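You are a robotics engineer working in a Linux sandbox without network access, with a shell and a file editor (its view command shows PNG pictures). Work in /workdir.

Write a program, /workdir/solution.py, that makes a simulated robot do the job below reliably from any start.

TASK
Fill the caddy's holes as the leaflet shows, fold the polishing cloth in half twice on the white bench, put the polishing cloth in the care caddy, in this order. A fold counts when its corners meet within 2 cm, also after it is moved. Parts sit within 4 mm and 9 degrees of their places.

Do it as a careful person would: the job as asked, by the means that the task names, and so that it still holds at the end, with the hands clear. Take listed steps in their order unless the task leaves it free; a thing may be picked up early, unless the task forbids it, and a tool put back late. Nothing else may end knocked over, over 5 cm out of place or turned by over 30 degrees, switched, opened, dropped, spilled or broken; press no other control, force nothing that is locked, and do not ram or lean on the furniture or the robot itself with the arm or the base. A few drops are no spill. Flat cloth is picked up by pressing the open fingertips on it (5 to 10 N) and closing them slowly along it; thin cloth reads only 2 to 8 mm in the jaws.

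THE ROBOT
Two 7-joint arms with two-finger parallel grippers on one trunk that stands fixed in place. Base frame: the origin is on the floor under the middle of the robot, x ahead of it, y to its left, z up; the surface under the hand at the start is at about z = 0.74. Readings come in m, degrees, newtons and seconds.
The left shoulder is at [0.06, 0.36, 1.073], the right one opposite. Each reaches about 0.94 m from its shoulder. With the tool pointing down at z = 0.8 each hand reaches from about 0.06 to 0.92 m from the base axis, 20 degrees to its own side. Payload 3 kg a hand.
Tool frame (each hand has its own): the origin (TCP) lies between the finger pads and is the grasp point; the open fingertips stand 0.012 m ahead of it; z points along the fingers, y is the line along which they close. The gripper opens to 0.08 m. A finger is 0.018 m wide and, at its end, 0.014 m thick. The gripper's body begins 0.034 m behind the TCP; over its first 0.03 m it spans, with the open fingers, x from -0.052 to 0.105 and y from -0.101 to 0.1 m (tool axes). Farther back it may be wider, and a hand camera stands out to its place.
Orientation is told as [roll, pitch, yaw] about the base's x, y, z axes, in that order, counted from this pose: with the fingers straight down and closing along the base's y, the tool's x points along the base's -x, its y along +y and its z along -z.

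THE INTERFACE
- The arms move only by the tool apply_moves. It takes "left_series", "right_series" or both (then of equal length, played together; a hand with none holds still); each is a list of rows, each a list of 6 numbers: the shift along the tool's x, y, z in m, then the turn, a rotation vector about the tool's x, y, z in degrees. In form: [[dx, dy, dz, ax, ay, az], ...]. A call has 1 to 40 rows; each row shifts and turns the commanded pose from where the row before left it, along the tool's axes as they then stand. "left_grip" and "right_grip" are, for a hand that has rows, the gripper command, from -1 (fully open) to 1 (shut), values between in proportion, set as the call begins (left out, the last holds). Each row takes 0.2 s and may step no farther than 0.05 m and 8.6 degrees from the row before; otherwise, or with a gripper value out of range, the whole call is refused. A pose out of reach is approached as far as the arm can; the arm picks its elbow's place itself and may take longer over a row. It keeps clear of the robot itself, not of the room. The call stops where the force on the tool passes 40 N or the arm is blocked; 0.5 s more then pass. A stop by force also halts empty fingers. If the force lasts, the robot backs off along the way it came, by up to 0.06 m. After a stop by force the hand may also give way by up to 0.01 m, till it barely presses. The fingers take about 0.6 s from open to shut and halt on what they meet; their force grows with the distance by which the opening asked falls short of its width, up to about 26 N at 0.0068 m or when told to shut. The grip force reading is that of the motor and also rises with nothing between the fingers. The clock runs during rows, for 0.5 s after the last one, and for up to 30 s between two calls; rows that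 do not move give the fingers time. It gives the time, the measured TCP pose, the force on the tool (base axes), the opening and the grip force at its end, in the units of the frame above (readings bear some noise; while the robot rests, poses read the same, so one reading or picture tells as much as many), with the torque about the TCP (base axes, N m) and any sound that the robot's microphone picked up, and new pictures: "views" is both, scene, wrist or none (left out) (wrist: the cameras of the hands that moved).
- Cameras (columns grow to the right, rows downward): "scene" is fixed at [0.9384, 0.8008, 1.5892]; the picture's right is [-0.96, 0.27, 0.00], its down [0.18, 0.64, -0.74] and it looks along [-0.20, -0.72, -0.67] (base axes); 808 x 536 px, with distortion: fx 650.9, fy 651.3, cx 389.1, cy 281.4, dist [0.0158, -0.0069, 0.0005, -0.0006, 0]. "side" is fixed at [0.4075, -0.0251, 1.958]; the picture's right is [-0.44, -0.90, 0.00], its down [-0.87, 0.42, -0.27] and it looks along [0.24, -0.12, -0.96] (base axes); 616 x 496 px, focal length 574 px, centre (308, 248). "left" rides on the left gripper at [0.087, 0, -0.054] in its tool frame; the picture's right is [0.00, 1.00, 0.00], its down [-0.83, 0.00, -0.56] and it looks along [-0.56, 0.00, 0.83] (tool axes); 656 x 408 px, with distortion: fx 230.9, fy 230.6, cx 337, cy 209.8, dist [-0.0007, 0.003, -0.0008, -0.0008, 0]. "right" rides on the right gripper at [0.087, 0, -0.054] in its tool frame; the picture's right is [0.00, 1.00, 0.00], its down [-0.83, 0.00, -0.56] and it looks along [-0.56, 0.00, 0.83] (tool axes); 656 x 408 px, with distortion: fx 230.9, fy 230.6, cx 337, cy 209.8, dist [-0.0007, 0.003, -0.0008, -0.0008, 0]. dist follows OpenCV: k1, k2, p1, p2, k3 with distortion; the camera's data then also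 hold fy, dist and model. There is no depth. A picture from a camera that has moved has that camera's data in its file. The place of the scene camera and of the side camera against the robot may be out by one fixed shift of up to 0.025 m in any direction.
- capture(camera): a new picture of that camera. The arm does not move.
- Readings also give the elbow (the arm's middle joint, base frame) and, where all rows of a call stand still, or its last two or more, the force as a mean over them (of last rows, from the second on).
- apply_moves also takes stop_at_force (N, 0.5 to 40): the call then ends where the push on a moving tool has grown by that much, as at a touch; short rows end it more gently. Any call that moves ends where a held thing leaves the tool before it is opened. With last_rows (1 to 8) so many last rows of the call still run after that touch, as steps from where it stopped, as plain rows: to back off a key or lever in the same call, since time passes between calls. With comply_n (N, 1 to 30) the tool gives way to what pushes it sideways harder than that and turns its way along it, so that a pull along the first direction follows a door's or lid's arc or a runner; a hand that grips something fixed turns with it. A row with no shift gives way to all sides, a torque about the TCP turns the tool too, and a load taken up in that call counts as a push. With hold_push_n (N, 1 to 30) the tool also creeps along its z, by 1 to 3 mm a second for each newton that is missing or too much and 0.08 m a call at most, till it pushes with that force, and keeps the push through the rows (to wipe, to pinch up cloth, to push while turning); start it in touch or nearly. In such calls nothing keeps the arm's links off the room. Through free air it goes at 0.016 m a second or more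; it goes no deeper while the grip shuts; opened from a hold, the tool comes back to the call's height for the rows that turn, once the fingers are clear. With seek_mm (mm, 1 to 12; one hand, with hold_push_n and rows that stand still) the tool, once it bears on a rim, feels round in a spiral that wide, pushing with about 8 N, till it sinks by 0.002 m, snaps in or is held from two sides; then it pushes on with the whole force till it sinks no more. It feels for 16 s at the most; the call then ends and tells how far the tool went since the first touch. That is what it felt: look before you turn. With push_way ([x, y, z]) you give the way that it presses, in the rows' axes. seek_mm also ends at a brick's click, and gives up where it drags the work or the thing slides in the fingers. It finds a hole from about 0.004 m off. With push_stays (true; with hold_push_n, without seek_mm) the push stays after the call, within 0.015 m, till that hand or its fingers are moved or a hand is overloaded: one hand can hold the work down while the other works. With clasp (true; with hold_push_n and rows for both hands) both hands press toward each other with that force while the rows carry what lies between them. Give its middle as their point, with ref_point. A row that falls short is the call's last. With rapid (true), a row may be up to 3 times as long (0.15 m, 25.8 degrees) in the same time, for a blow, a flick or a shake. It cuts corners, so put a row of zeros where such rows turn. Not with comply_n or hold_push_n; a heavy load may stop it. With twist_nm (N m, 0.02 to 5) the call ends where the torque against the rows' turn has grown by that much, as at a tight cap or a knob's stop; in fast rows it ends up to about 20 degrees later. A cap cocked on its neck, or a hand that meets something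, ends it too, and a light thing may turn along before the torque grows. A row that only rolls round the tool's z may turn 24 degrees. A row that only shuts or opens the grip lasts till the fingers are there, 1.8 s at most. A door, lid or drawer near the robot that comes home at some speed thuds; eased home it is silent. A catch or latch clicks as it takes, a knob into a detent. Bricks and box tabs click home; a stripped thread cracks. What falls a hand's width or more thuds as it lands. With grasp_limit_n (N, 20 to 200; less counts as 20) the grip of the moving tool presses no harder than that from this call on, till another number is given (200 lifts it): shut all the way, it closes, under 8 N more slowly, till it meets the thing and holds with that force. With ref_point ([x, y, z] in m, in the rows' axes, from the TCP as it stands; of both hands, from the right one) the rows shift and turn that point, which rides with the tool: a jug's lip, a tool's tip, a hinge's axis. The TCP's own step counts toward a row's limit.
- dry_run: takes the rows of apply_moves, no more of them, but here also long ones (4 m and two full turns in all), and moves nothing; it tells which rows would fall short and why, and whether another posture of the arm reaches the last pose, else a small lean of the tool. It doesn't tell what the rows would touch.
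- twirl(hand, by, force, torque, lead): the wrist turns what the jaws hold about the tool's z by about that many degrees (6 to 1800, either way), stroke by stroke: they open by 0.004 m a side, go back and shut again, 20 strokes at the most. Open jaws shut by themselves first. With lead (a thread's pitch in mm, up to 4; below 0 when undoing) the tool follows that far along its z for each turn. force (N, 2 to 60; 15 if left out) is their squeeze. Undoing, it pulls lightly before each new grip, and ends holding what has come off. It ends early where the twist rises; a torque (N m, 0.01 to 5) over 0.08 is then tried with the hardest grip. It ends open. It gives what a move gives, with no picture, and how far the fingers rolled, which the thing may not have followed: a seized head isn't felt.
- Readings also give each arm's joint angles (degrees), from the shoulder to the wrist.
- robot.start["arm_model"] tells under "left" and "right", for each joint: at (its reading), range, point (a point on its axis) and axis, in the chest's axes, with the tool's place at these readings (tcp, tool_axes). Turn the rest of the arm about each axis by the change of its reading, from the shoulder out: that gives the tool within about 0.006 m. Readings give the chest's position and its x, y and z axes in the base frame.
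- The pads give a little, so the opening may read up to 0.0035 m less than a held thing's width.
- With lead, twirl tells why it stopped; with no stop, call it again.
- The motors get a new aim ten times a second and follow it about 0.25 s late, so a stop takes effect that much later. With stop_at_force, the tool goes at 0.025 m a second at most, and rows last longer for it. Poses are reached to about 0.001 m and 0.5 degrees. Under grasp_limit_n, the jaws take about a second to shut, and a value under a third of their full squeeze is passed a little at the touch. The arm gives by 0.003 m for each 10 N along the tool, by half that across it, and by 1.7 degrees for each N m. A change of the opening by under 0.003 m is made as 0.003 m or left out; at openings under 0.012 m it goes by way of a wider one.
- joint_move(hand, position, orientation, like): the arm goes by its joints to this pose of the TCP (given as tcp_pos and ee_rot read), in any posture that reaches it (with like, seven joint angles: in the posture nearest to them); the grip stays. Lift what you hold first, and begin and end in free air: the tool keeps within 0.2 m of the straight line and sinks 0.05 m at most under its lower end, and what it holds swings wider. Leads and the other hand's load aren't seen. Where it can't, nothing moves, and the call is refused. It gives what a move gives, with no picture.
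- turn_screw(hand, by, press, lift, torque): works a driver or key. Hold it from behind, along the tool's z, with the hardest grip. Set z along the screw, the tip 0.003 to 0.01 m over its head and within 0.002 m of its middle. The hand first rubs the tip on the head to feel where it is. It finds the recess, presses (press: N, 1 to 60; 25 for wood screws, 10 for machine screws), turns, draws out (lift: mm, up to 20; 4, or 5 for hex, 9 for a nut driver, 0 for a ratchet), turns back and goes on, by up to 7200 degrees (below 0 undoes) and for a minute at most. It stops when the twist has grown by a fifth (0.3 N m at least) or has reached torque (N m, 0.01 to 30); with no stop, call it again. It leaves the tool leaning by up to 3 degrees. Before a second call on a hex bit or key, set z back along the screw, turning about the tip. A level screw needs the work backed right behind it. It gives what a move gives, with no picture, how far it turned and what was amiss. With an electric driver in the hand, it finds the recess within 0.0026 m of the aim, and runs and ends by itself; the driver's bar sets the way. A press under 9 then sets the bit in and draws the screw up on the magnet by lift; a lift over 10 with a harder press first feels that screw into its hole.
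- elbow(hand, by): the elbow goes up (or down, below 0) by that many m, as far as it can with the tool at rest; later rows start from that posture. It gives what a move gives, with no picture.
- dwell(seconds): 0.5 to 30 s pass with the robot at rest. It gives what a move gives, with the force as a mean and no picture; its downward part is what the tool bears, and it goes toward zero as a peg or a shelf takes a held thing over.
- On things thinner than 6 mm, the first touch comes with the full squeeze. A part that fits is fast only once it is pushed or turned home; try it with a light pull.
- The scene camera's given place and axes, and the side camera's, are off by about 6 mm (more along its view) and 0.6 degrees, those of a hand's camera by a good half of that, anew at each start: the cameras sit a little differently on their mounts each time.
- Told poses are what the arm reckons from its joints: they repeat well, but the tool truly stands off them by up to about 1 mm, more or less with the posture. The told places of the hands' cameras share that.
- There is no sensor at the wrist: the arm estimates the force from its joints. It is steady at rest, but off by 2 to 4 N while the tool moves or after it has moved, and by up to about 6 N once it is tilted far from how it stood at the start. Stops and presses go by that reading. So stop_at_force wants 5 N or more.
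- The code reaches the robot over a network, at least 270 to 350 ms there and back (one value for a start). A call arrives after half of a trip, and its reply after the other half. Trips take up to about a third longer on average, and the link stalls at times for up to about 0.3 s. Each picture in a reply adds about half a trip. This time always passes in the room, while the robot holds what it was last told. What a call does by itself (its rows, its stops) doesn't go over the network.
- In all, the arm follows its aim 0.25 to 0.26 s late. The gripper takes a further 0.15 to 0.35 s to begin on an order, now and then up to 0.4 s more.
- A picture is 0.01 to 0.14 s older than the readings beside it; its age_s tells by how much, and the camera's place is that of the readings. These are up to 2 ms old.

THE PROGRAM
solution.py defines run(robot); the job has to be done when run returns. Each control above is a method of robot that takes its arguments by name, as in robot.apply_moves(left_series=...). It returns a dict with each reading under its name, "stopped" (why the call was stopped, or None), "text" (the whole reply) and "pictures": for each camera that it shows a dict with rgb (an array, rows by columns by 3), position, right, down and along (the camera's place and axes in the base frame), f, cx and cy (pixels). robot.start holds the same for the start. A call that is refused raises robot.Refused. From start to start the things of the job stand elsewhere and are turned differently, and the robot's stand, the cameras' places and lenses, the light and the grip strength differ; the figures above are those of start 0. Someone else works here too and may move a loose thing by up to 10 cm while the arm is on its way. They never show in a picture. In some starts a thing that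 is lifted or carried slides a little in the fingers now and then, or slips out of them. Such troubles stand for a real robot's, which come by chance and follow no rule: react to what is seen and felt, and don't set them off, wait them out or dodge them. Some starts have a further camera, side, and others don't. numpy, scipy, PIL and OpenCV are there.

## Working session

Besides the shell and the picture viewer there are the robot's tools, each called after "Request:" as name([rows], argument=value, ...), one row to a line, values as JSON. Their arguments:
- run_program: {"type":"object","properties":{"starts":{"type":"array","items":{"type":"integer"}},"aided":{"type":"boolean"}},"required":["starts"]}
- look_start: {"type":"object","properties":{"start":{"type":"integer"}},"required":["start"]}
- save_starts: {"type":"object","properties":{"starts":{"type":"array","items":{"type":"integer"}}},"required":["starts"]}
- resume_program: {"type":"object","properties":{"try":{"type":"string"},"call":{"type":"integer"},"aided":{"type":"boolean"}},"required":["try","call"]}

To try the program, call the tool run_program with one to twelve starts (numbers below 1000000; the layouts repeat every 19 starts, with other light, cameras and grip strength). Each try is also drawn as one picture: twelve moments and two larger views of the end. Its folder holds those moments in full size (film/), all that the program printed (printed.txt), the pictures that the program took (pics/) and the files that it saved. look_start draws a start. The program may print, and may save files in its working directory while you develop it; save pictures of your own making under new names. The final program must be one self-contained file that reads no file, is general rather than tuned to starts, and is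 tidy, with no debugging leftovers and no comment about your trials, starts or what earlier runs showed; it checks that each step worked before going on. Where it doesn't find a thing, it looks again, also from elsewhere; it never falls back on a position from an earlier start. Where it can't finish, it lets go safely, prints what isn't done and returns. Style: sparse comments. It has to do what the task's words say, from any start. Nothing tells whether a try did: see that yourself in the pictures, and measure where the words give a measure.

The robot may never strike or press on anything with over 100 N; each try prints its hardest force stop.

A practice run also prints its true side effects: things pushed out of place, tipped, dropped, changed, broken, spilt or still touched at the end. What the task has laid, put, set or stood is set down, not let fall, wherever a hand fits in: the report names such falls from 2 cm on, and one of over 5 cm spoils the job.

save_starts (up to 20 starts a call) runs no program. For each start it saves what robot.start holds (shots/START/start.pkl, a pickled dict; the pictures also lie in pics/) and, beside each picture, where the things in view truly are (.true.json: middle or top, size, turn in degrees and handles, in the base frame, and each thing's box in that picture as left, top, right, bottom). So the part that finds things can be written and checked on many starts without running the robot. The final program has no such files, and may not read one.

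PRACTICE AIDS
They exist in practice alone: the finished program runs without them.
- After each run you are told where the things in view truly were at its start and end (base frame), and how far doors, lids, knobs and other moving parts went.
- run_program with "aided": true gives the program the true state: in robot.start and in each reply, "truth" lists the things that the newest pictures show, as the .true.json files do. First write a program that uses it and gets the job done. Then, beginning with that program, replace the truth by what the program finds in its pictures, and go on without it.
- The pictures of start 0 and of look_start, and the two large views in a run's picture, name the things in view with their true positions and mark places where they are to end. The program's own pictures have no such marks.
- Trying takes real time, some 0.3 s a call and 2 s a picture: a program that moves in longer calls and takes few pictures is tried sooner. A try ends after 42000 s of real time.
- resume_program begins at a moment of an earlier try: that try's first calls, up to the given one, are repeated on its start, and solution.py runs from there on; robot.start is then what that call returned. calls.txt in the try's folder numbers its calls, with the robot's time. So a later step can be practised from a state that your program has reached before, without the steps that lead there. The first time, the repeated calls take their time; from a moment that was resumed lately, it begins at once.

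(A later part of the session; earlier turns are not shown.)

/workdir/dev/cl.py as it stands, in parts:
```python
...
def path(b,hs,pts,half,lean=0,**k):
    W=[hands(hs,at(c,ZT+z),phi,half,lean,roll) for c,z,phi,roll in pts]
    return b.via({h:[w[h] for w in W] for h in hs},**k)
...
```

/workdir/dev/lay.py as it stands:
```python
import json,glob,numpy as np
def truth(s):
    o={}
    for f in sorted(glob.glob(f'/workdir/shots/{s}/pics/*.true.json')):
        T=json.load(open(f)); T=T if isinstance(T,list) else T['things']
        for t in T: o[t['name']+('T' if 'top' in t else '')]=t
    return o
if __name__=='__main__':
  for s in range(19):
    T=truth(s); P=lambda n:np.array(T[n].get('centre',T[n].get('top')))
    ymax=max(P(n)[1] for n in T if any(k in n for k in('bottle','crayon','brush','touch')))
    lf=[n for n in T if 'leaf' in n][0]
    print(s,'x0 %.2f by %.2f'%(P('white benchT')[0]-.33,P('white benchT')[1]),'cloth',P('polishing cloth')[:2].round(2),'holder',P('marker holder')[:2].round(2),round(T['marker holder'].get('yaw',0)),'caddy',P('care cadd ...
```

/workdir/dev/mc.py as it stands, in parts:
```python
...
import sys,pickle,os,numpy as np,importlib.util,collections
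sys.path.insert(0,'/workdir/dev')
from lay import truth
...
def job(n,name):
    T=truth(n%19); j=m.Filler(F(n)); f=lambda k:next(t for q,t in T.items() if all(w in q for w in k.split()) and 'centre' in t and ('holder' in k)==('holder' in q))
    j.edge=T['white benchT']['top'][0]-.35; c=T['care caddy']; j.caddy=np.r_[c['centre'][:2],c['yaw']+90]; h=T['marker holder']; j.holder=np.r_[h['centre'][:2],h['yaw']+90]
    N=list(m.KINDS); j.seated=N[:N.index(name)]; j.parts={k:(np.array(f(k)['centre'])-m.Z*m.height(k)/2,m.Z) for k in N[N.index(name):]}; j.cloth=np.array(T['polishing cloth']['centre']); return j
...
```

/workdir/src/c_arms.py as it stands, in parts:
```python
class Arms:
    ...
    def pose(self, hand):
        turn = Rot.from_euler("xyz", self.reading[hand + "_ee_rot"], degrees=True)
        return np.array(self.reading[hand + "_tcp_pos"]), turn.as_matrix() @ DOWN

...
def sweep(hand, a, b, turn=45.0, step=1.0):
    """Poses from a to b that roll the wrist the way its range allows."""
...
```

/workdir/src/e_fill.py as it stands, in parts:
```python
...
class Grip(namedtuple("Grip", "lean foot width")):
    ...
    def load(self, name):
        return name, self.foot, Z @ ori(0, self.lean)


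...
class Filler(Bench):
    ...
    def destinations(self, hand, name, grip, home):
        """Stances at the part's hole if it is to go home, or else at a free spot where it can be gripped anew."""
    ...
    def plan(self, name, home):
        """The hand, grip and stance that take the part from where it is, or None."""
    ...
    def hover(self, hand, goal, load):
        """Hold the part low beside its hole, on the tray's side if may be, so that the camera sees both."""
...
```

```bash
cd /workdir; cat > dev/hov.py <<'E'
import sys,time; sys.path.insert(0,'/workdir/dev')
from mc import *
m.DROP={}
for n in range(19):
    out=[]
    for name in m.KINDS:
        j=job(n,name); pl=j.plan(name,True)
        if not pl: out.append('NOPLAN'); continue
        hand,grip,src=pl; j.pose=lambda h,src=src:(src.p+m.Z*.035,src.R)
        del j.parts[name]
        goals=sorted(j.destinations(hand,name,grip,True)[:12],key=lambda s:6e-4*len(m.sweep(hand,j.pose(hand),s[1:3],30))-s.score)
        got=[]; j.holds=lambda h:True
        j.follow=lambda ways,**k:(got.append(ways[hand]),True)[1]
        t=time.time(); j.hover(hand,goals[0],grip.load(name)); t=time.time()-t
        w=got[0]; zs=max(p[2] for p,R in w)
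        out.append('%s%s%d z%d %.1fs'%(np.round(m.last[1]).astype(int).tolist(),'' if m.last[2]==2 else '!',grip.lean,(zs-goals[0].p[2])*1000,t) if m.last[0]=='# spot' else hand)
    print(n,' | '.join(out).replace(', ',','))
E
python dev/hov.py
```

```text
0 [-45,-30,60]24 z59 0.0s | [15,-75,60]32 z59 0.0s | [-15,-75,60]-12 z143 0.0s | [-30,-75,60]-12 z132 0.0s | [-45,-60,60]32 z137 0.0s | [0,0,60]0 z59 0.0s
1 [-75,-60,60]0 z59 0.0s | [-75,-30,60]12 z157 0.0s | [-75,0,60]12 z63 0.0s | [-75,30,60]-12 z62 0.0s | [-45,15,60]32 z117 0.0s | [-60,60,60]0 z59 0.0s
2 [-75,-75,60]0 z59 0.0s | [-75,-30,60]-12 z60 0.0s | [-75,0,60]12 z63 0.0s | [-75,15,60]-12 z62 0.0s | [-45,-30,60]-36 z67 0.0s | [-60,15,60]0 z157 0.0s
3 [-75,-60,60]0 z59 0.0s | [-75,-30,60]12 z157 0.0s | [-75,0,60]12 z63 0.0s | [-75,15,60]-12 z62 0.0s | [-45,15,60]32 z59 0.0s | [-60,30,60]24 z117 0.0s
4 [-75,-60,60]12 z60 0.0s | [-75,-45,60]12 z117 0.0s | [-75,-15,60]12 z63 0.0s | [-75,0,60]-12 z62 0.0s | [-75,0,60]-36 z60 0.0s | [-75,45,60]0 z59 0.0s
5 [-75,-60,60]0 z59 0.0s | [-75,-30,60]12 z117 0.0s | [-75,0,60]12 z63 0.0s | [-75,15,60]-12 z62 0.0s | [-45,30,60]32 z98 0.0s | [-60,60,60]0 z86 0.0s
6 [-75,0,60]0 z66 0.0s | [-30,75,60]12 z59 0.0s | [0,75,60]12 z63 0.0s | [15,75,60]12 z62 0.0s | [0,45,60]32 z59 0.0s | [45,75,60]0 z59 0.0s
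7 [30,-30,60]24 z59 0.0s | [75,15,60]12 z60 0.0s | [75,-15,60]12 z63 0.0s | [75,-30,60]-12 z62 0.0s | [60,-15,60]32 z59 0.0s | [60,-60,60]0 z59 0.0s
8 [-75,15,60]32 z60 0.0s | [-75,0,60]12 z60 0.0s | [-75,15,60]12 z63 0.0s | [-75,45,60]12 z62 0.0s | [-75,0,60]-36 z60 0.0s | [-45,75,60]0 z59 0.0s
9 [30,-30,60]12 z60 0.0s | [30,-75,60]-12 z60 0.0s | [0,-75,60]-12 z133 0.0s | [-15,-75,60]-12 z132 0.0s | [-15,-75,60]-36 z117 0.0s | [-45,-75,60]0 z137 0.1s
10 [-75,-75,60]0 z59 0.0s | [-75,-45,60]-12 z106 0.0s | [-75,-15,60]12 z63 0.0s | [-75,15,60]-12 z62 0.0s | [-60,-30,60]-36 z137 0.0s | [-75,45,60]0 z157 0.0s
11 [75,15,60]0 z86 0.0s | [75,-15,60]12 z60 0.0s | [75,-45,60]-12 z63 0.0s | [75,-75,60]-12 z62 0.0s | [75,-60,60]-36 z59 0.0s | [75,-75,60]-24 z60 0.0s
12 [-75,-60,60]0 z86 0.0s | [-75,-30,60]-12 z147 0.0s | [-75,0,60]12 z63 0.0s | [-75,30,60]-12 z62 0.0s | [-75,-15,60]-36 z59 0.0s | [-45,45,60]12 z60 0.0s
13 [-75,-60,60]12 z60 0.0s | [-75,-30,60]32 z127 0.0s | [-75,0,60]12 z63 0.0s | [-75,30,60]-12 z62 0.0s | [-75,0,60]-36 z60 0.0s | [-60,60,60]0 z59 0.0s
14 [-75,-60,60]12 z60 0.0s | [-75,-15,60]-12 z59 0.0s | [-75,0,60]12 z63 0.0s | [-75,30,60]12 z62 0.0s | [-45,15,60]32 z137 0.0s | [-60,60,60]0 z59 0.0s
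15 [-75,-60,60]0 z59 0.0s | [-75,-30,60]12 z147 0.0s | [-75,0,60]12 z63 0.0s | [-75,30,60]-12 z112 0.0s | [-75,-15,60]-36 z60 0.0s | [-60,60,60]0 z59 0.0s
16 [30,-60,60]32 z106 0.0s | [75,60,60]-48 z59 0.0s | [75,15,60]12 z59 0.0s | [75,-15,60]12 z60 0.0s | [45,0,60]32 z59 0.0s | [45,-15,60]24 z60 0.0s
17 [-75,0,60]0 z59 0.0s | [-45,75,60]12 z97 0.0s | [-15,75,60]12 z63 0.0s | [15,75,60]12 z60 0.0s | [0,45,60]32 z59 0.0s | [45,75,60]0 z59 0.0s
18 [-75,75,60]-36 z60 0.0s | [-30,75,60]12 z60 0.0s | [0,75,60]12 z63 0.0s | [15,75,60]12 z62 0.0s | [0,45,60]32 z59 0.0s | [45,75,60]0 z59 0.0s
```

Request:
run_program(starts=[950,951,952,953,954,955,956,957,958,960,962,966], aided=true)

```text
start 950: the program ran to its end; ended at 312 s after 109 calls; force stops 0; side effects: none; picture: runs/028_start950/film.png
truly, at the start (base frame, m): care caddy middle [0.638, -0.278, 0.758], turned -7.0 degrees; polish bottle middle [0.828, -0.116, 0.798], turned 39.0 degrees; oil bottle middle [0.828, -0.026, 0.791], turned 158.0 degrees; yellow wax crayon middle [0.697, -0.075, 0.776], turned 56.0 degrees; touch-up marker middle [0.55, -0.072, 0.794], turned -99.0 degrees; red wax crayon middle [0.752, -0.045, 0.776], turned -83.0 degrees; stencil brush middle [0.633, -0.085, 0.797], turned -99.0 degrees; polishing cloth middle [0.68, 0.175, 0.74], its own corners [[0.505, 0.311, 0.741], [0.543, 0.012, 0.741], [0.845, 0.044, 0.741], [0.807, 0.343, 0.741]], 100% lying open; white bench top [0.81, -0.015, 0.74], turned -90.0 degrees; care caddy top [0.635, -0.307, 0.746], turned -7.0 degrees; marker holder middle [0.571, -0.075, 0.75], turned -99.0 degrees
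truly, at the end (base frame, m): care caddy middle [0.638, -0.278, 0.758], turned -7.0 degrees; polish bottle middle [0.552, -0.164, 0.806], turned 33.0 degrees; oil bottle middle [0.606, -0.17, 0.799], turned -86.0 degrees; yellow wax crayon middle [0.822, -0.058, 0.75], turned -139.0 degrees; touch-up marker middle [0.648, -0.176, 0.796], turned -75.0 degrees; red wax crayon middle [0.72, -0.184, 0.784], turned 107.0 degrees; stencil brush middle [0.683, -0.181, 0.799], turned -141.0 degrees; polishing cloth middle [0.68, 0.175, 0.74], its own corners [[0.505, 0.311, 0.741], [0.543, 0.012, 0.741], [0.845, 0.044, 0.741], [0.807, 0.343, 0.741]], 100% lying open; white bench top [0.81, -0.015, 0.74], turned -90.0 degrees; care caddy top [0.635, -0.307, 0.746], turned -7.0 degrees
Stopped: no way was found to grip the yellow crayon. Not done: fill the caddy's holes.

start 951: the program ran to its end; ended at 466 s after 143 calls; force stops 0; side effects: none; picture: runs/028_start951/film.png
truly, at the start (base frame, m): care caddy middle [0.578, -0.295, 0.758], turned -93.0 degrees; polish bottle middle [0.764, -0.227, 0.798], turned 81.0 degrees; oil bottle middle [0.773, -0.065, 0.791], turned -161.0 degrees; yellow wax crayon middle [0.415, -0.097, 0.776], turned 7.0 degrees; touch-up marker middle [0.584, -0.1, 0.794], turned -78.0 degrees; red wax crayon middle [0.666, -0.023, 0.776], turned 59.0 degrees; stencil brush middle [0.666, -0.082, 0.797], turned -78.0 degrees; polishing cloth middle [0.609, 0.206, 0.74], its own corners [[0.468, 0.377, 0.741], [0.439, 0.077, 0.741], [0.741, 0.042, 0.741], [0.769, 0.342, 0.741]], 100% lying open; white bench top [0.71, -0.015, 0.74], turned -90.0 degrees; care caddy top [0.548, -0.294, 0.746], turned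 -93.0 degrees; marker holder middle [0.604, -0.096, 0.75], turned -78.0 degrees
truly, at the end (base frame, m): care caddy middle [0.578, -0.294, 0.758], turned -93.0 degrees; polish bottle middle [0.687, -0.2, 0.806], turned -156.0 degrees; oil bottle middle [0.683, -0.254, 0.799], turned -134.0 degrees; yellow wax crayon middle [0.415, -0.097, 0.776], turned 7.0 degrees; touch-up marker middle [0.68, -0.297, 0.796], turned 98.0 degrees; red wax crayon middle [0.666, -0.023, 0.776], turned 59.0 degrees; stencil brush middle [0.625, -0.29, 0.753], turned -6.0 degrees; polishing cloth middle [0.609, 0.206, 0.74], its own corners [[0.468, 0.377, 0.741], [0.439, 0.077, 0.741], [0.741, 0.042, 0.741], [0.769, 0.342, 0.741]], 100% lying open; white bench top [0.71, -0.015, 0.74], turned -90.0 degrees; care caddy top [0.549, -0.293, 0.746], turned -93.0 degrees; leg foot middle [0.75, 0.62, 0.773], turned -90.0 degrees; leg foot middle [0.75, 0.71, 0.773], turned -90.0 degrees
Stopped: no way was found to grip the brush. Not done: fill the caddy's holes.

start 952: the program ran to its end; ended at 481 s after 172 calls; force stops 0; side effects: none; picture: runs/028_start952/film.png
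truly, at the start (base frame, m): care caddy middle [0.567, -0.26, 0.758], turned -89.0 degrees; polish bottle middle [0.743, -0.12, 0.798], turned 4.0 degrees; oil bottle middle [0.77, -0.23, 0.791], turned -113.0 degrees; yellow wax crayon middle [0.679, -0.069, 0.776], turned 134.0 degrees; touch-up marker middle [0.481, -0.066, 0.794], turned -85.0 degrees; red wax crayon middle [0.474, -0.003, 0.776], turned -168.0 degrees; stencil brush middle [0.565, -0.058, 0.797], turned -85.0 degrees; polishing cloth middle [0.579, 0.198, 0.74], its own corners [[0.429, 0.361, 0.741], [0.417, 0.059, 0.741], [0.72, 0.041, 0.741], [0.732, 0.343, 0.741]], 100% lying open; white bench top [0.71, -0.015, 0.74], turned -90.0 degrees; care caddy top [0.537, -0.26, 0.746], turned -89.0 degrees; care kit leaflet middle [0.903, 0.028, 0.873], turned -94.0 degrees; marker holder middle [0.502, -0.064, 0.75], turned -85.0 degrees
truly, at the end (base frame, m): care caddy middle [0.567, -0.26, 0.758], turned -89.0 degrees; polish bottle middle [0.668, -0.158, 0.806], turned -16.0 degrees; oil bottle middle [0.668, -0.215, 0.799], turned 30.0 degrees; yellow wax crayon middle [0.67, -0.366, 0.784], turned -112.0 degrees; touch-up marker middle [0.669, -0.258, 0.796], turned -130.0 degrees; red wax crayon middle [0.669, -0.328, 0.784], turned 165.0 degrees; stencil brush middle [0.669, -0.292, 0.799], turned -65.0 degrees; polishing cloth middle [0.579, 0.198, 0.74], its own corners [[0.429, 0.361, 0.741], [0.417, 0.059, 0.741], [0.72, 0.041, 0.741], [0.732, 0.343, 0.741]], 100% lying open; white bench top [0.71, -0.015, 0.74], turned -90.0 degrees; care caddy top [0.537, -0.26, 0.746], turned -89.0 degrees; leg foot middle [0.75, 0.62, 0.773], turned -90.0 degrees; leg foot middle [0.75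, 0.71, 0.773], turned -90.0 degrees

start 953: the program ran to its end; ended at 238 s after 84 calls; force stops 0; side effects: none; picture: runs/028_start953/film.png
truly, at the start (base frame, m): care caddy middle [0.673, -0.27, 0.758], turned -90.0 degrees; polish bottle middle [0.735, -0.087, 0.798], turned 60.0 degrees; oil bottle middle [0.805, -0.095, 0.791], turned 52.0 degrees; yellow wax crayon middle [0.765, 0.021, 0.776], turned -28.0 degrees; touch-up marker middle [0.569, -0.063, 0.794], turned -78.0 degrees; red wax crayon middle [0.45, 0.027, 0.776], turned -152.0 degrees; stencil brush middle [0.652, -0.046, 0.797], turned -78.0 degrees; polishing cloth middle [0.628, 0.252, 0.74], its own corners [[0.484, 0.421, 0.741], [0.461, 0.119, 0.741], [0.763, 0.09, 0.741], [0.786, 0.391, 0.741]], 100% lying open; white bench top [0.76, 0.035, 0.74], turned -90.0 degrees; care caddy top [0.643, -0.27, 0.746], turned -90.0 degrees; marker holder middle [0.59, -0.059, 0.75], turned -78.0 degrees; care kit leaflet middle [0.954, -0.003, 0.873], turned -91.0 degrees
truly, at the end (base frame, m): care caddy middle [0.673, -0.27, 0.758], turned -90.0 degrees; polish bottle middle [0.776, -0.171, 0.806], turned 33.0 degrees; oil bottle middle [0.776, -0.224, 0.799], turned 103.0 degrees; yellow wax crayon middle [0.777, -0.376, 0.784], turned -17.0 degrees; touch-up marker middle [0.775, -0.266, 0.796], turned -51.0 degrees; red wax crayon middle [0.775, -0.339, 0.784], turned -155.0 degrees; stencil brush middle [0.775, -0.302, 0.799], turned -51.0 degrees; polishing cloth middle [0.628, 0.252, 0.74], its own corners [[0.484, 0.421, 0.741], [0.461, 0.119, 0.741], [0.763, 0.09, 0.741], [0.786, 0.391, 0.741]], 100% lying open; white bench top [0.76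, 0.035, 0.74], turned -90.0 degrees; care caddy top [0.643, -0.27, 0.746], turned -90.0 degrees

start 954: the program ran to its end; ended at 257 s after 54 calls; force stops 0; side effects: none; picture: runs/028_start954/film.png
truly, at the start (base frame, m): care caddy middle [0.667, -0.408, 0.758], turned -79.0 degrees; polish bottle middle [0.798, -0.17, 0.798], turned 131.0 degrees; oil bottle middle [0.729, -0.186, 0.791], turned -92.0 degrees; yellow wax crayon middle [0.49, -0.123, 0.776], turned 145.0 degrees; touch-up marker middle [0.587, -0.194, 0.794], turned -100.0 degrees; red wax crayon middle [0.573, -0.129, 0.776], turned -161.0 degrees; stencil brush middle [0.67, -0.209, 0.797], turned -100.0 degrees; polishing cloth middle [0.68, 0.073, 0.74], its own corners [[0.531, 0.237, 0.741], [0.517, -0.065, 0.741], [0.82, -0.084, 0.741], [0.833, 0.217, 0.741]], 100% lying open; white bench top [0.81, -0.115, 0.74], turned -90.0 degrees; care caddy top [0.638, -0.414, 0.746], turned -79.0 degrees; marker holder middle [0.608, -0.198, 0.75], turned -100.0 degrees
truly, at the end (base frame, m): care caddy middle [0.667, -0.409, 0.758], turned -79.0 degrees; polish bottle middle [0.674, -0.237, 0.761], turned 119.0 degrees; oil bottle middle [0.731, -0.181, 0.791], turned -94.0 degrees; yellow wax crayon middle [0.49, -0.123, 0.776], turned 145.0 degrees; touch-up marker middle [0.574, -0.17, 0.794], turned -90.0 degrees; red wax crayon middle [0.573, -0.129, 0.776], turned -161.0 degrees; stencil brush middle [0.664, -0.191, 0.797], turned -93.0 degrees; polishing cloth middle [0.68, 0.073, 0.74], its own corners [[0.531, 0.237, 0.741], [0.517, -0.065, 0.741], [0.82, -0.084, 0.741], [0.833, 0.217, 0.741]], 100% lying open; white bench top [0.81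, -0.115, 0.74], turned -90.0 degrees; care caddy top [0.638, -0.414, 0.746], turned -79.0 degrees; marker holder middle [0.598, -0.181, 0.75], turned -89.0 degrees; leg foot middle [0.85, 0.52, 0.773], turned -90.0 degrees
Stopped: the brush was not found. Not done: fill the caddy's holes.

start 955: the program ran to its end; ended at 131 s after 40 calls; force stops 0; side effects: none; picture: runs/028_start955/film.png
truly, at the start (base frame, m): care caddy middle [0.618, -0.277, 0.758], turned -90.0 degrees; polish bottle middle [0.761, -0.083, 0.798], turned 133.0 degrees; oil bottle middle [0.808, -0.174, 0.791], turned 85.0 degrees; yellow wax crayon middle [0.691, -0.034, 0.776], turned 66.0 degrees; touch-up marker middle [0.55, -0.062, 0.794], turned -104.0 degrees; red wax crayon middle [0.674, 0.016, 0.777], turned 117.0 degrees; stencil brush middle [0.632, -0.082, 0.797], turned -104.0 degrees; polishing cloth middle [0.676, 0.149, 0.74], its own corners [[0.51, 0.296, 0.741], [0.529, -0.006, 0.741], [0.832, 0.007, 0.741], [0.814, 0.309, 0.741]], 100% lying open; white bench top [0.81, -0.015, 0.74], turned -90.0 degrees; care caddy top [0.588, -0.277, 0.746], turned -90.0 degrees; marker holder middle [0.57, -0.067, 0.75], turned -104.0 degrees; care kit leaflet middle [0.992, -0.067, 0.873], turned -91.0 degrees
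truly, at the end (base frame, m): care caddy middle [0.618, -0.277, 0.758], turned -90.0 degrees; polish bottle middle [0.722, -0.178, 0.806], turned 106.0 degrees; oil bottle middle [0.835, -0.232, 0.757], turned 26.0 degrees; yellow wax crayon middle [0.691, -0.034, 0.776], turned 66.0 degrees; touch-up marker middle [0.55, -0.062, 0.794], turned -104.0 degrees; red wax crayon middle [0.674, 0.016, 0.777], turned 117.0 degrees; stencil brush middle [0.632, -0.082, 0.797], turned -104.0 degrees; polishing cloth middle [0.676, 0.149, 0.74], its own corners [[0.51, 0.296, 0.741], [0.529, -0.006, 0.741], [0.832, 0.007, 0.741], [0.814, 0.309, 0.741]], 100% lying open; white bench top [0.81, -0.015, 0.74], turned -90.0 degrees; care caddy top [0.588, -0.277, 0.746], turned -90.0 degrees
Stopped: no way was found to grip the oil bottle. Not done: fill the caddy's holes.

start 956: the program ran to its end; ended at 344 s after 115 calls; force stops 0; side effects: care light on the floor; picture: runs/028_start956/film.png
truly, at the start (base frame, m): care caddy middle [0.621, -0.385, 0.758], turned -177.0 degrees; polish bottle middle [0.683, -0.168, 0.798], turned 58.0 degrees; oil bottle middle [0.779, -0.141, 0.791], turned 28.0 degrees; yellow wax crayon middle [0.446, -0.258, 0.776], turned -115.0 degrees; touch-up marker middle [0.495, -0.168, 0.794], turned -100.0 degrees; red wax crayon middle [0.795, -0.281, 0.776], turned 128.0 degrees; stencil brush middle [0.578, -0.182, 0.797], turned -100.0 degrees; polishing cloth middle [0.634, 0.094, 0.74], its own corners [[0.47, 0.243, 0.741], [0.485, -0.059, 0.741], [0.789, -0.049, 0.741], [0.773, 0.252, 0.741]], 100% lying open; white bench top [0.76, -0.115, 0.74], turned -90.0 degrees; care caddy top [0.62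, -0.356, 0.746], turned -177.0 degrees; marker holder middle [0.516, -0.171, 0.75], turned -100.0 degrees
truly, at the end (base frame, m): care caddy middle [0.622, -0.385, 0.758], turned -177.0 degrees; polish bottle middle [0.725, -0.483, 0.806], turned 30.0 degrees; oil bottle middle [0.67, -0.487, 0.799], turned 39.0 degrees; yellow wax crayon middle [-0.097, -0.389, 0.01], turned 96.0 degrees; touch-up marker middle [0.629, -0.487, 0.796], turned -110.0 degrees; red wax crayon middle [0.557, -0.491, 0.784], turned -139.0 degrees; stencil brush middle [0.593, -0.489, 0.799], turned -74.0 degrees; polishing cloth middle [0.634, 0.094, 0.74], its own corners [[0.47, 0.243, 0.741], [0.485, -0.059, 0.741], [0.789, -0.049, 0.741], [0.773, 0.252, 0.741]], 100% lying open; white bench top [0.76, -0.115, 0.74], turned -90.0 degrees; care caddy top [0.62, -0.356, 0.746], turned -177.0 degrees; leg foot middle [0.8, 0.52, 0.773], turned -90.0 degrees; leg foot middle [0.8, 0.61, 0.773], turned -90.0 degrees; leg tube middle [0.75, 0.692, 0.784], turned -90.0 degrees; marker holder middle [0.516, -0.171, 0.75], turned -100.0 degrees
Stopped: the yellow crayon was not found. Not done: fill the caddy's holes.

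start 957: the program ran to its end; ended at 439 s after 122 calls; force stops 0; side effects: none; picture: runs/028_start957/film.png
truly, at the start (base frame, m): care caddy middle [0.661, -0.372, 0.758], turned 84.0 degrees; polish bottle middle [0.88, -0.254, 0.798], turned 144.0 degrees; oil bottle middle [0.804, -0.138, 0.791], turned 165.0 degrees; yellow wax crayon middle [0.605, -0.071, 0.776], turned -74.0 degrees; touch-up marker middle [0.578, -0.158, 0.794], turned -96.0 degrees; red wax crayon middle [0.504, -0.078, 0.776], turned 168.0 degrees; stencil brush middle [0.662, -0.166, 0.797], turned -96.0 degrees; polishing cloth middle [0.691, 0.116, 0.74], its own corners [[0.513, 0.249, 0.741], [0.558, -0.05, 0.741], [0.859, -0.011, 0.741], [0.814, 0.287, 0.741]], 100% lying open; white bench top [0.81, -0.065, 0.74], turned -90.0 degrees; care caddy top [0.69, -0.375, 0.746], turned 84.0 degrees; marker holder middle [0.599, -0.16, 0.75], turned -96.0 degrees
truly, at the end (base frame, m): care caddy middle [0.661, -0.372, 0.758], turned 84.0 degrees; polish bottle middle [0.548, -0.458, 0.806], turned -22.0 degrees; oil bottle middle [0.553, -0.406, 0.799], turned 113.0 degrees; yellow wax crayon middle [0.605, -0.071, 0.776], turned -74.0 degrees; touch-up marker middle [0.598, -0.24, 0.824], turned -96.0 degrees; red wax crayon middle [0.504, -0.078, 0.776], turned 168.0 degrees; stencil brush middle [0.662, -0.166, 0.797], turned -96.0 degrees; polishing cloth middle [0.691, 0.116, 0.74], its own corners [[0.513, 0.249, 0.741], [0.558, -0.05, 0.741], [0.859, -0.011, 0.741], [0.814, 0.287, 0.741]], 100% lying open; white bench top [0.81, -0.065, 0.74], turned -90.0 degrees; care caddy top [0.69, -0.375, 0.746], turned 84.0 degrees
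Stopped: the marker was not found. Not done: fill the caddy's holes.

start 958: the program ran to its end; ended at 275 s after 100 calls; force stops 0; side effects: none; picture: runs/028_start958/film.png
truly, at the start (base frame, m): care caddy middle [0.611, -0.185, 0.758], turned -104.0 degrees; polish bottle middle [0.784, 0.058, 0.798], turned -114.0 degrees; oil bottle middle [0.702, 0.076, 0.791], turned -169.0 degrees; yellow wax crayon middle [0.445, 0.161, 0.776], turned 165.0 degrees; touch-up marker middle [0.566, 0.012, 0.794], turned -86.0 degrees; red wax crayon middle [0.518, 0.066, 0.776], turned 115.0 degrees; stencil brush middle [0.649, 0.017, 0.797], turned -86.0 degrees; polishing cloth middle [0.645, 0.283, 0.74], its own corners [[0.485, 0.436, 0.741], [0.492, 0.134, 0.741], [0.796, 0.136, 0.741], [0.788, 0.438, 0.741]], 100% lying open; white bench top [0.76, 0.085, 0.74], turned -90.0 degrees; care caddy top [0.582, -0.178, 0.746], turned -104.0 degrees; marker holder middle [0.587, 0.013, 0.75], turned -86.0 degrees
truly, at the end (base frame, m): care caddy middle [0.611, -0.185, 0.758], turned -104.0 degrees; polish bottle middle [0.734, -0.113, 0.806], turned -144.0 degrees; oil bottle middle [0.713, -0.036, 0.77], turned -15.0 degrees; yellow wax crayon middle [0.445, 0.161, 0.776], turned 165.0 degrees; touch-up marker middle [0.692, 0.155, 0.789], turned -64.0 degrees; red wax crayon middle [0.518, 0.066, 0.776], turned 115.0 degrees; stencil brush middle [0.58, 0.22, 0.748], turned -154.0 degrees; polishing cloth middle [0.645, 0.283, 0.74], its own corners [[0.485, 0.436, 0.741], [0.492, 0.134, 0.741], [0.796, 0.136, 0.741], [0.788, 0.438, 0.741]], 100% lying open; white bench top [0.76, 0.085, 0.74], turned -90.0 degrees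; care caddy top [0.582, -0.178, 0.746], turned -104.0 degrees
Stopped: no way was found to grip the oil bottle. Not done: fill the caddy's holes.

start 960: the program ran to its end; ended at 166 s after 48 calls; force stops 0; side effects: none; picture: runs/028_start960/film.png
truly, at the start (base frame, m): care caddy middle [0.532, -0.333, 0.758], turned -84.0 degrees; polish bottle middle [0.748, -0.243, 0.798], turned -166.0 degrees; oil bottle middle [0.597, -0.123, 0.791], turned 7.0 degrees; yellow wax crayon middle [0.667, -0.088, 0.776], turned -113.0 degrees; touch-up marker middle [0.444, -0.118, 0.794], turned -108.0 degrees; red wax crayon middle [0.746, -0.127, 0.776], turned -141.0 degrees; stencil brush middle [0.524, -0.144, 0.797], turned -108.0 degrees; polishing cloth middle [0.576, 0.099, 0.74], its own corners [[0.41, 0.246, 0.741], [0.429, -0.056, 0.741], [0.732, -0.043, 0.741], [0.713, 0.259, 0.741]], 100% lying open; white bench top [0.71, -0.065, 0.74], turned -90.0 degrees; care caddy top [0.503, -0.337, 0.746], turned -84.0 degrees; marker holder middle [0.464, -0.124, 0.75], turned -108.0 degrees
truly, at the end (base frame, m): care caddy middle [0.532, -0.333, 0.758], turned -84.0 degrees; polish bottle middle [0.807, -0.237, 0.761], turned -168.0 degrees; oil bottle middle [0.597, -0.123, 0.791], turned 7.0 degrees; yellow wax crayon middle [0.667, -0.088, 0.776], turned -113.0 degrees; touch-up marker middle [0.444, -0.118, 0.794], turned -108.0 degrees; red wax crayon middle [0.591, 0.051, 0.75], turned -162.0 degrees; stencil brush middle [0.524, -0.144, 0.797], turned -108.0 degrees; polishing cloth middle [0.576, 0.099, 0.74], its own corners [[0.41, 0.246, 0.741], [0.429, -0.056, 0.741], [0.732, -0.043, 0.741], [0.713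, 0.259, 0.741]], 100% lying open; white bench top [0.71, -0.065, 0.74], turned -90.0 degrees; care caddy top [0.503, -0.337, 0.746], turned -84.0 degrees; leg foot middle [0.75, 0.57, 0.773], turned -90.0 degrees; leg foot middle [0.75, 0.66, 0.773], turned -90.0 degrees; leg tube middle [0.7, 0.742, 0.784], turned -90.0 degrees; foot holder middle [0.795, 0.615, 0.751], turned -90.0 degrees; leg foot middle [0.84, 0.57, 0.773], turned -90.0 degrees
Stopped: no way was found to grip the polish bottle. Not done: fill the caddy's holes.

start 962: the program ran to its end; ended at 410 s after 139 calls; force stops 0; side effects: none; picture: runs/028_start962/film.png
truly, at the start (base frame, m): care caddy middle [0.47, -0.315, 0.758], turned -92.0 degrees; polish bottle middle [0.659, -0.123, 0.798], turned 7.0 degrees; oil bottle middle [0.596, -0.125, 0.791], turned -52.0 degrees; yellow wax crayon middle [0.331, -0.103, 0.776], turned 123.0 degrees; touch-up marker middle [0.438, -0.139, 0.794], turned -86.0 degrees; red wax crayon middle [0.39, -0.075, 0.776], turned -10.0 degrees; stencil brush middle [0.522, -0.133, 0.797], turned -86.0 degrees; polishing cloth middle [0.502, 0.105, 0.74], its own corners [[0.347, 0.263, 0.741], [0.344, -0.039, 0.741], [0.648, -0.047, 0.741], [0.65, 0.255, 0.741]], 100% lying open; white bench top [0.66, -0.065, 0.74], turned -90.0 degrees; care caddy top [0.441, -0.314, 0.746], turned -92.0 degrees; marker holder middle [0.459, -0.137, 0.75], turned -86.0 degrees
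truly, at the end (base frame, m): care caddy middle [0.47, -0.314, 0.758], turned -92.0 degrees; polish bottle middle [0.577, -0.22, 0.806], turned -20.0 degrees; oil bottle middle [0.575, -0.274, 0.799], turned -77.0 degrees; yellow wax crayon middle [0.568, -0.425, 0.784], turned -77.0 degrees; touch-up marker middle [0.572, -0.315, 0.796], turned -72.0 degrees; red wax crayon middle [0.571, -0.388, 0.784], turned -64.0 degrees; stencil brush middle [0.572, -0.351, 0.799], turned -79.0 degrees; polishing cloth middle [0.502, 0.105, 0.74], its own corners [[0.347, 0.263, 0.741], [0.344, -0.039, 0.741], [0.648, -0.047, 0.741], [0.65, 0.255, 0.741]], 100% lying open; white bench top [0.66, -0.065, 0.74], turned -90.0 degrees; care caddy top [0.441, -0.313, 0.746], turned -92.0 degrees; leg foot middle [0.7, 0.57, 0.773], turned -90.0 degrees; leg foot middle [0.7, 0.66, 0.773], turned -90.0 degrees; leg foot middle [0.79, 0.57, 0.773], turned -90.0 degrees; leg tube middle [0.65, 0.742, 0.784], turned -90.0 degrees; foot holder middle [0.745, 0.615, 0.751], turned -90.0 degrees; leg foot middle [0.79, 0.66, 0.773], turned -90.0 degrees

start 966: the program ran to its end; ended at 383 s after 115 calls; force stops 0; side effects: none; picture: runs/028_start966/film.png
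truly, at the start (base frame, m): care caddy middle [0.69, -0.203, 0.758], turned 99.0 degrees; polish bottle middle [0.804, 0.055, 0.798], turned 53.0 degrees; oil bottle middle [0.88, 0.03, 0.791], turned -42.0 degrees; yellow wax crayon middle [0.777, -0.018, 0.776], turned 133.0 degrees; touch-up marker middle [0.6, 0.017, 0.794], turned -75.0 degrees; red wax crayon middle [0.738, 0.076, 0.776], turned 124.0 degrees; stencil brush middle [0.682, 0.038, 0.797], turned -75.0 degrees; polishing cloth middle [0.726, 0.249, 0.74], its own corners [[0.56, 0.396, 0.741], [0.579, 0.094, 0.741], [0.882, 0.107, 0.741], [0.864, 0.409, 0.741]], 100% lying open; white bench top [0.86, 0.085, 0.74], turned -90.0 degrees; care caddy top [0.719, -0.199, 0.746], turned 99.0 degrees; marker holder middle [0.621, 0.022, 0.75], turned -75.0 degrees
truly, at the end (base frame, m): care caddy middle [0.69, -0.203, 0.758], turned 99.0 degrees; polish bottle middle [0.605, -0.317, 0.806], turned 150.0 degrees; oil bottle middle [0.595, -0.263, 0.799], turned -87.0 degrees; yellow wax crayon middle [0.777, -0.018, 0.776], turned 133.0 degrees; touch-up marker middle [0.589, -0.221, 0.796], turned -84.0 degrees; red wax crayon middle [0.738, 0.076, 0.776], turned 124.0 degrees; stencil brush middle [0.677, 0.014, 0.797], turned -109.0 degrees; polishing cloth middle [0.726, 0.249, 0.74], its own corners [[0.56, 0.396, 0.741], [0.579, 0.094, 0.741], [0.882, 0.107, 0.741], [0.864, 0.409, 0.741]], 100% lying open; white bench top [0.86, 0.085, 0.74], turned -90.0 degrees; care caddy top [0.719, -0.199, 0.746], turned 99.0 degrees
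Stopped: the brush was not found. Not done: fill the caddy's holes.
```

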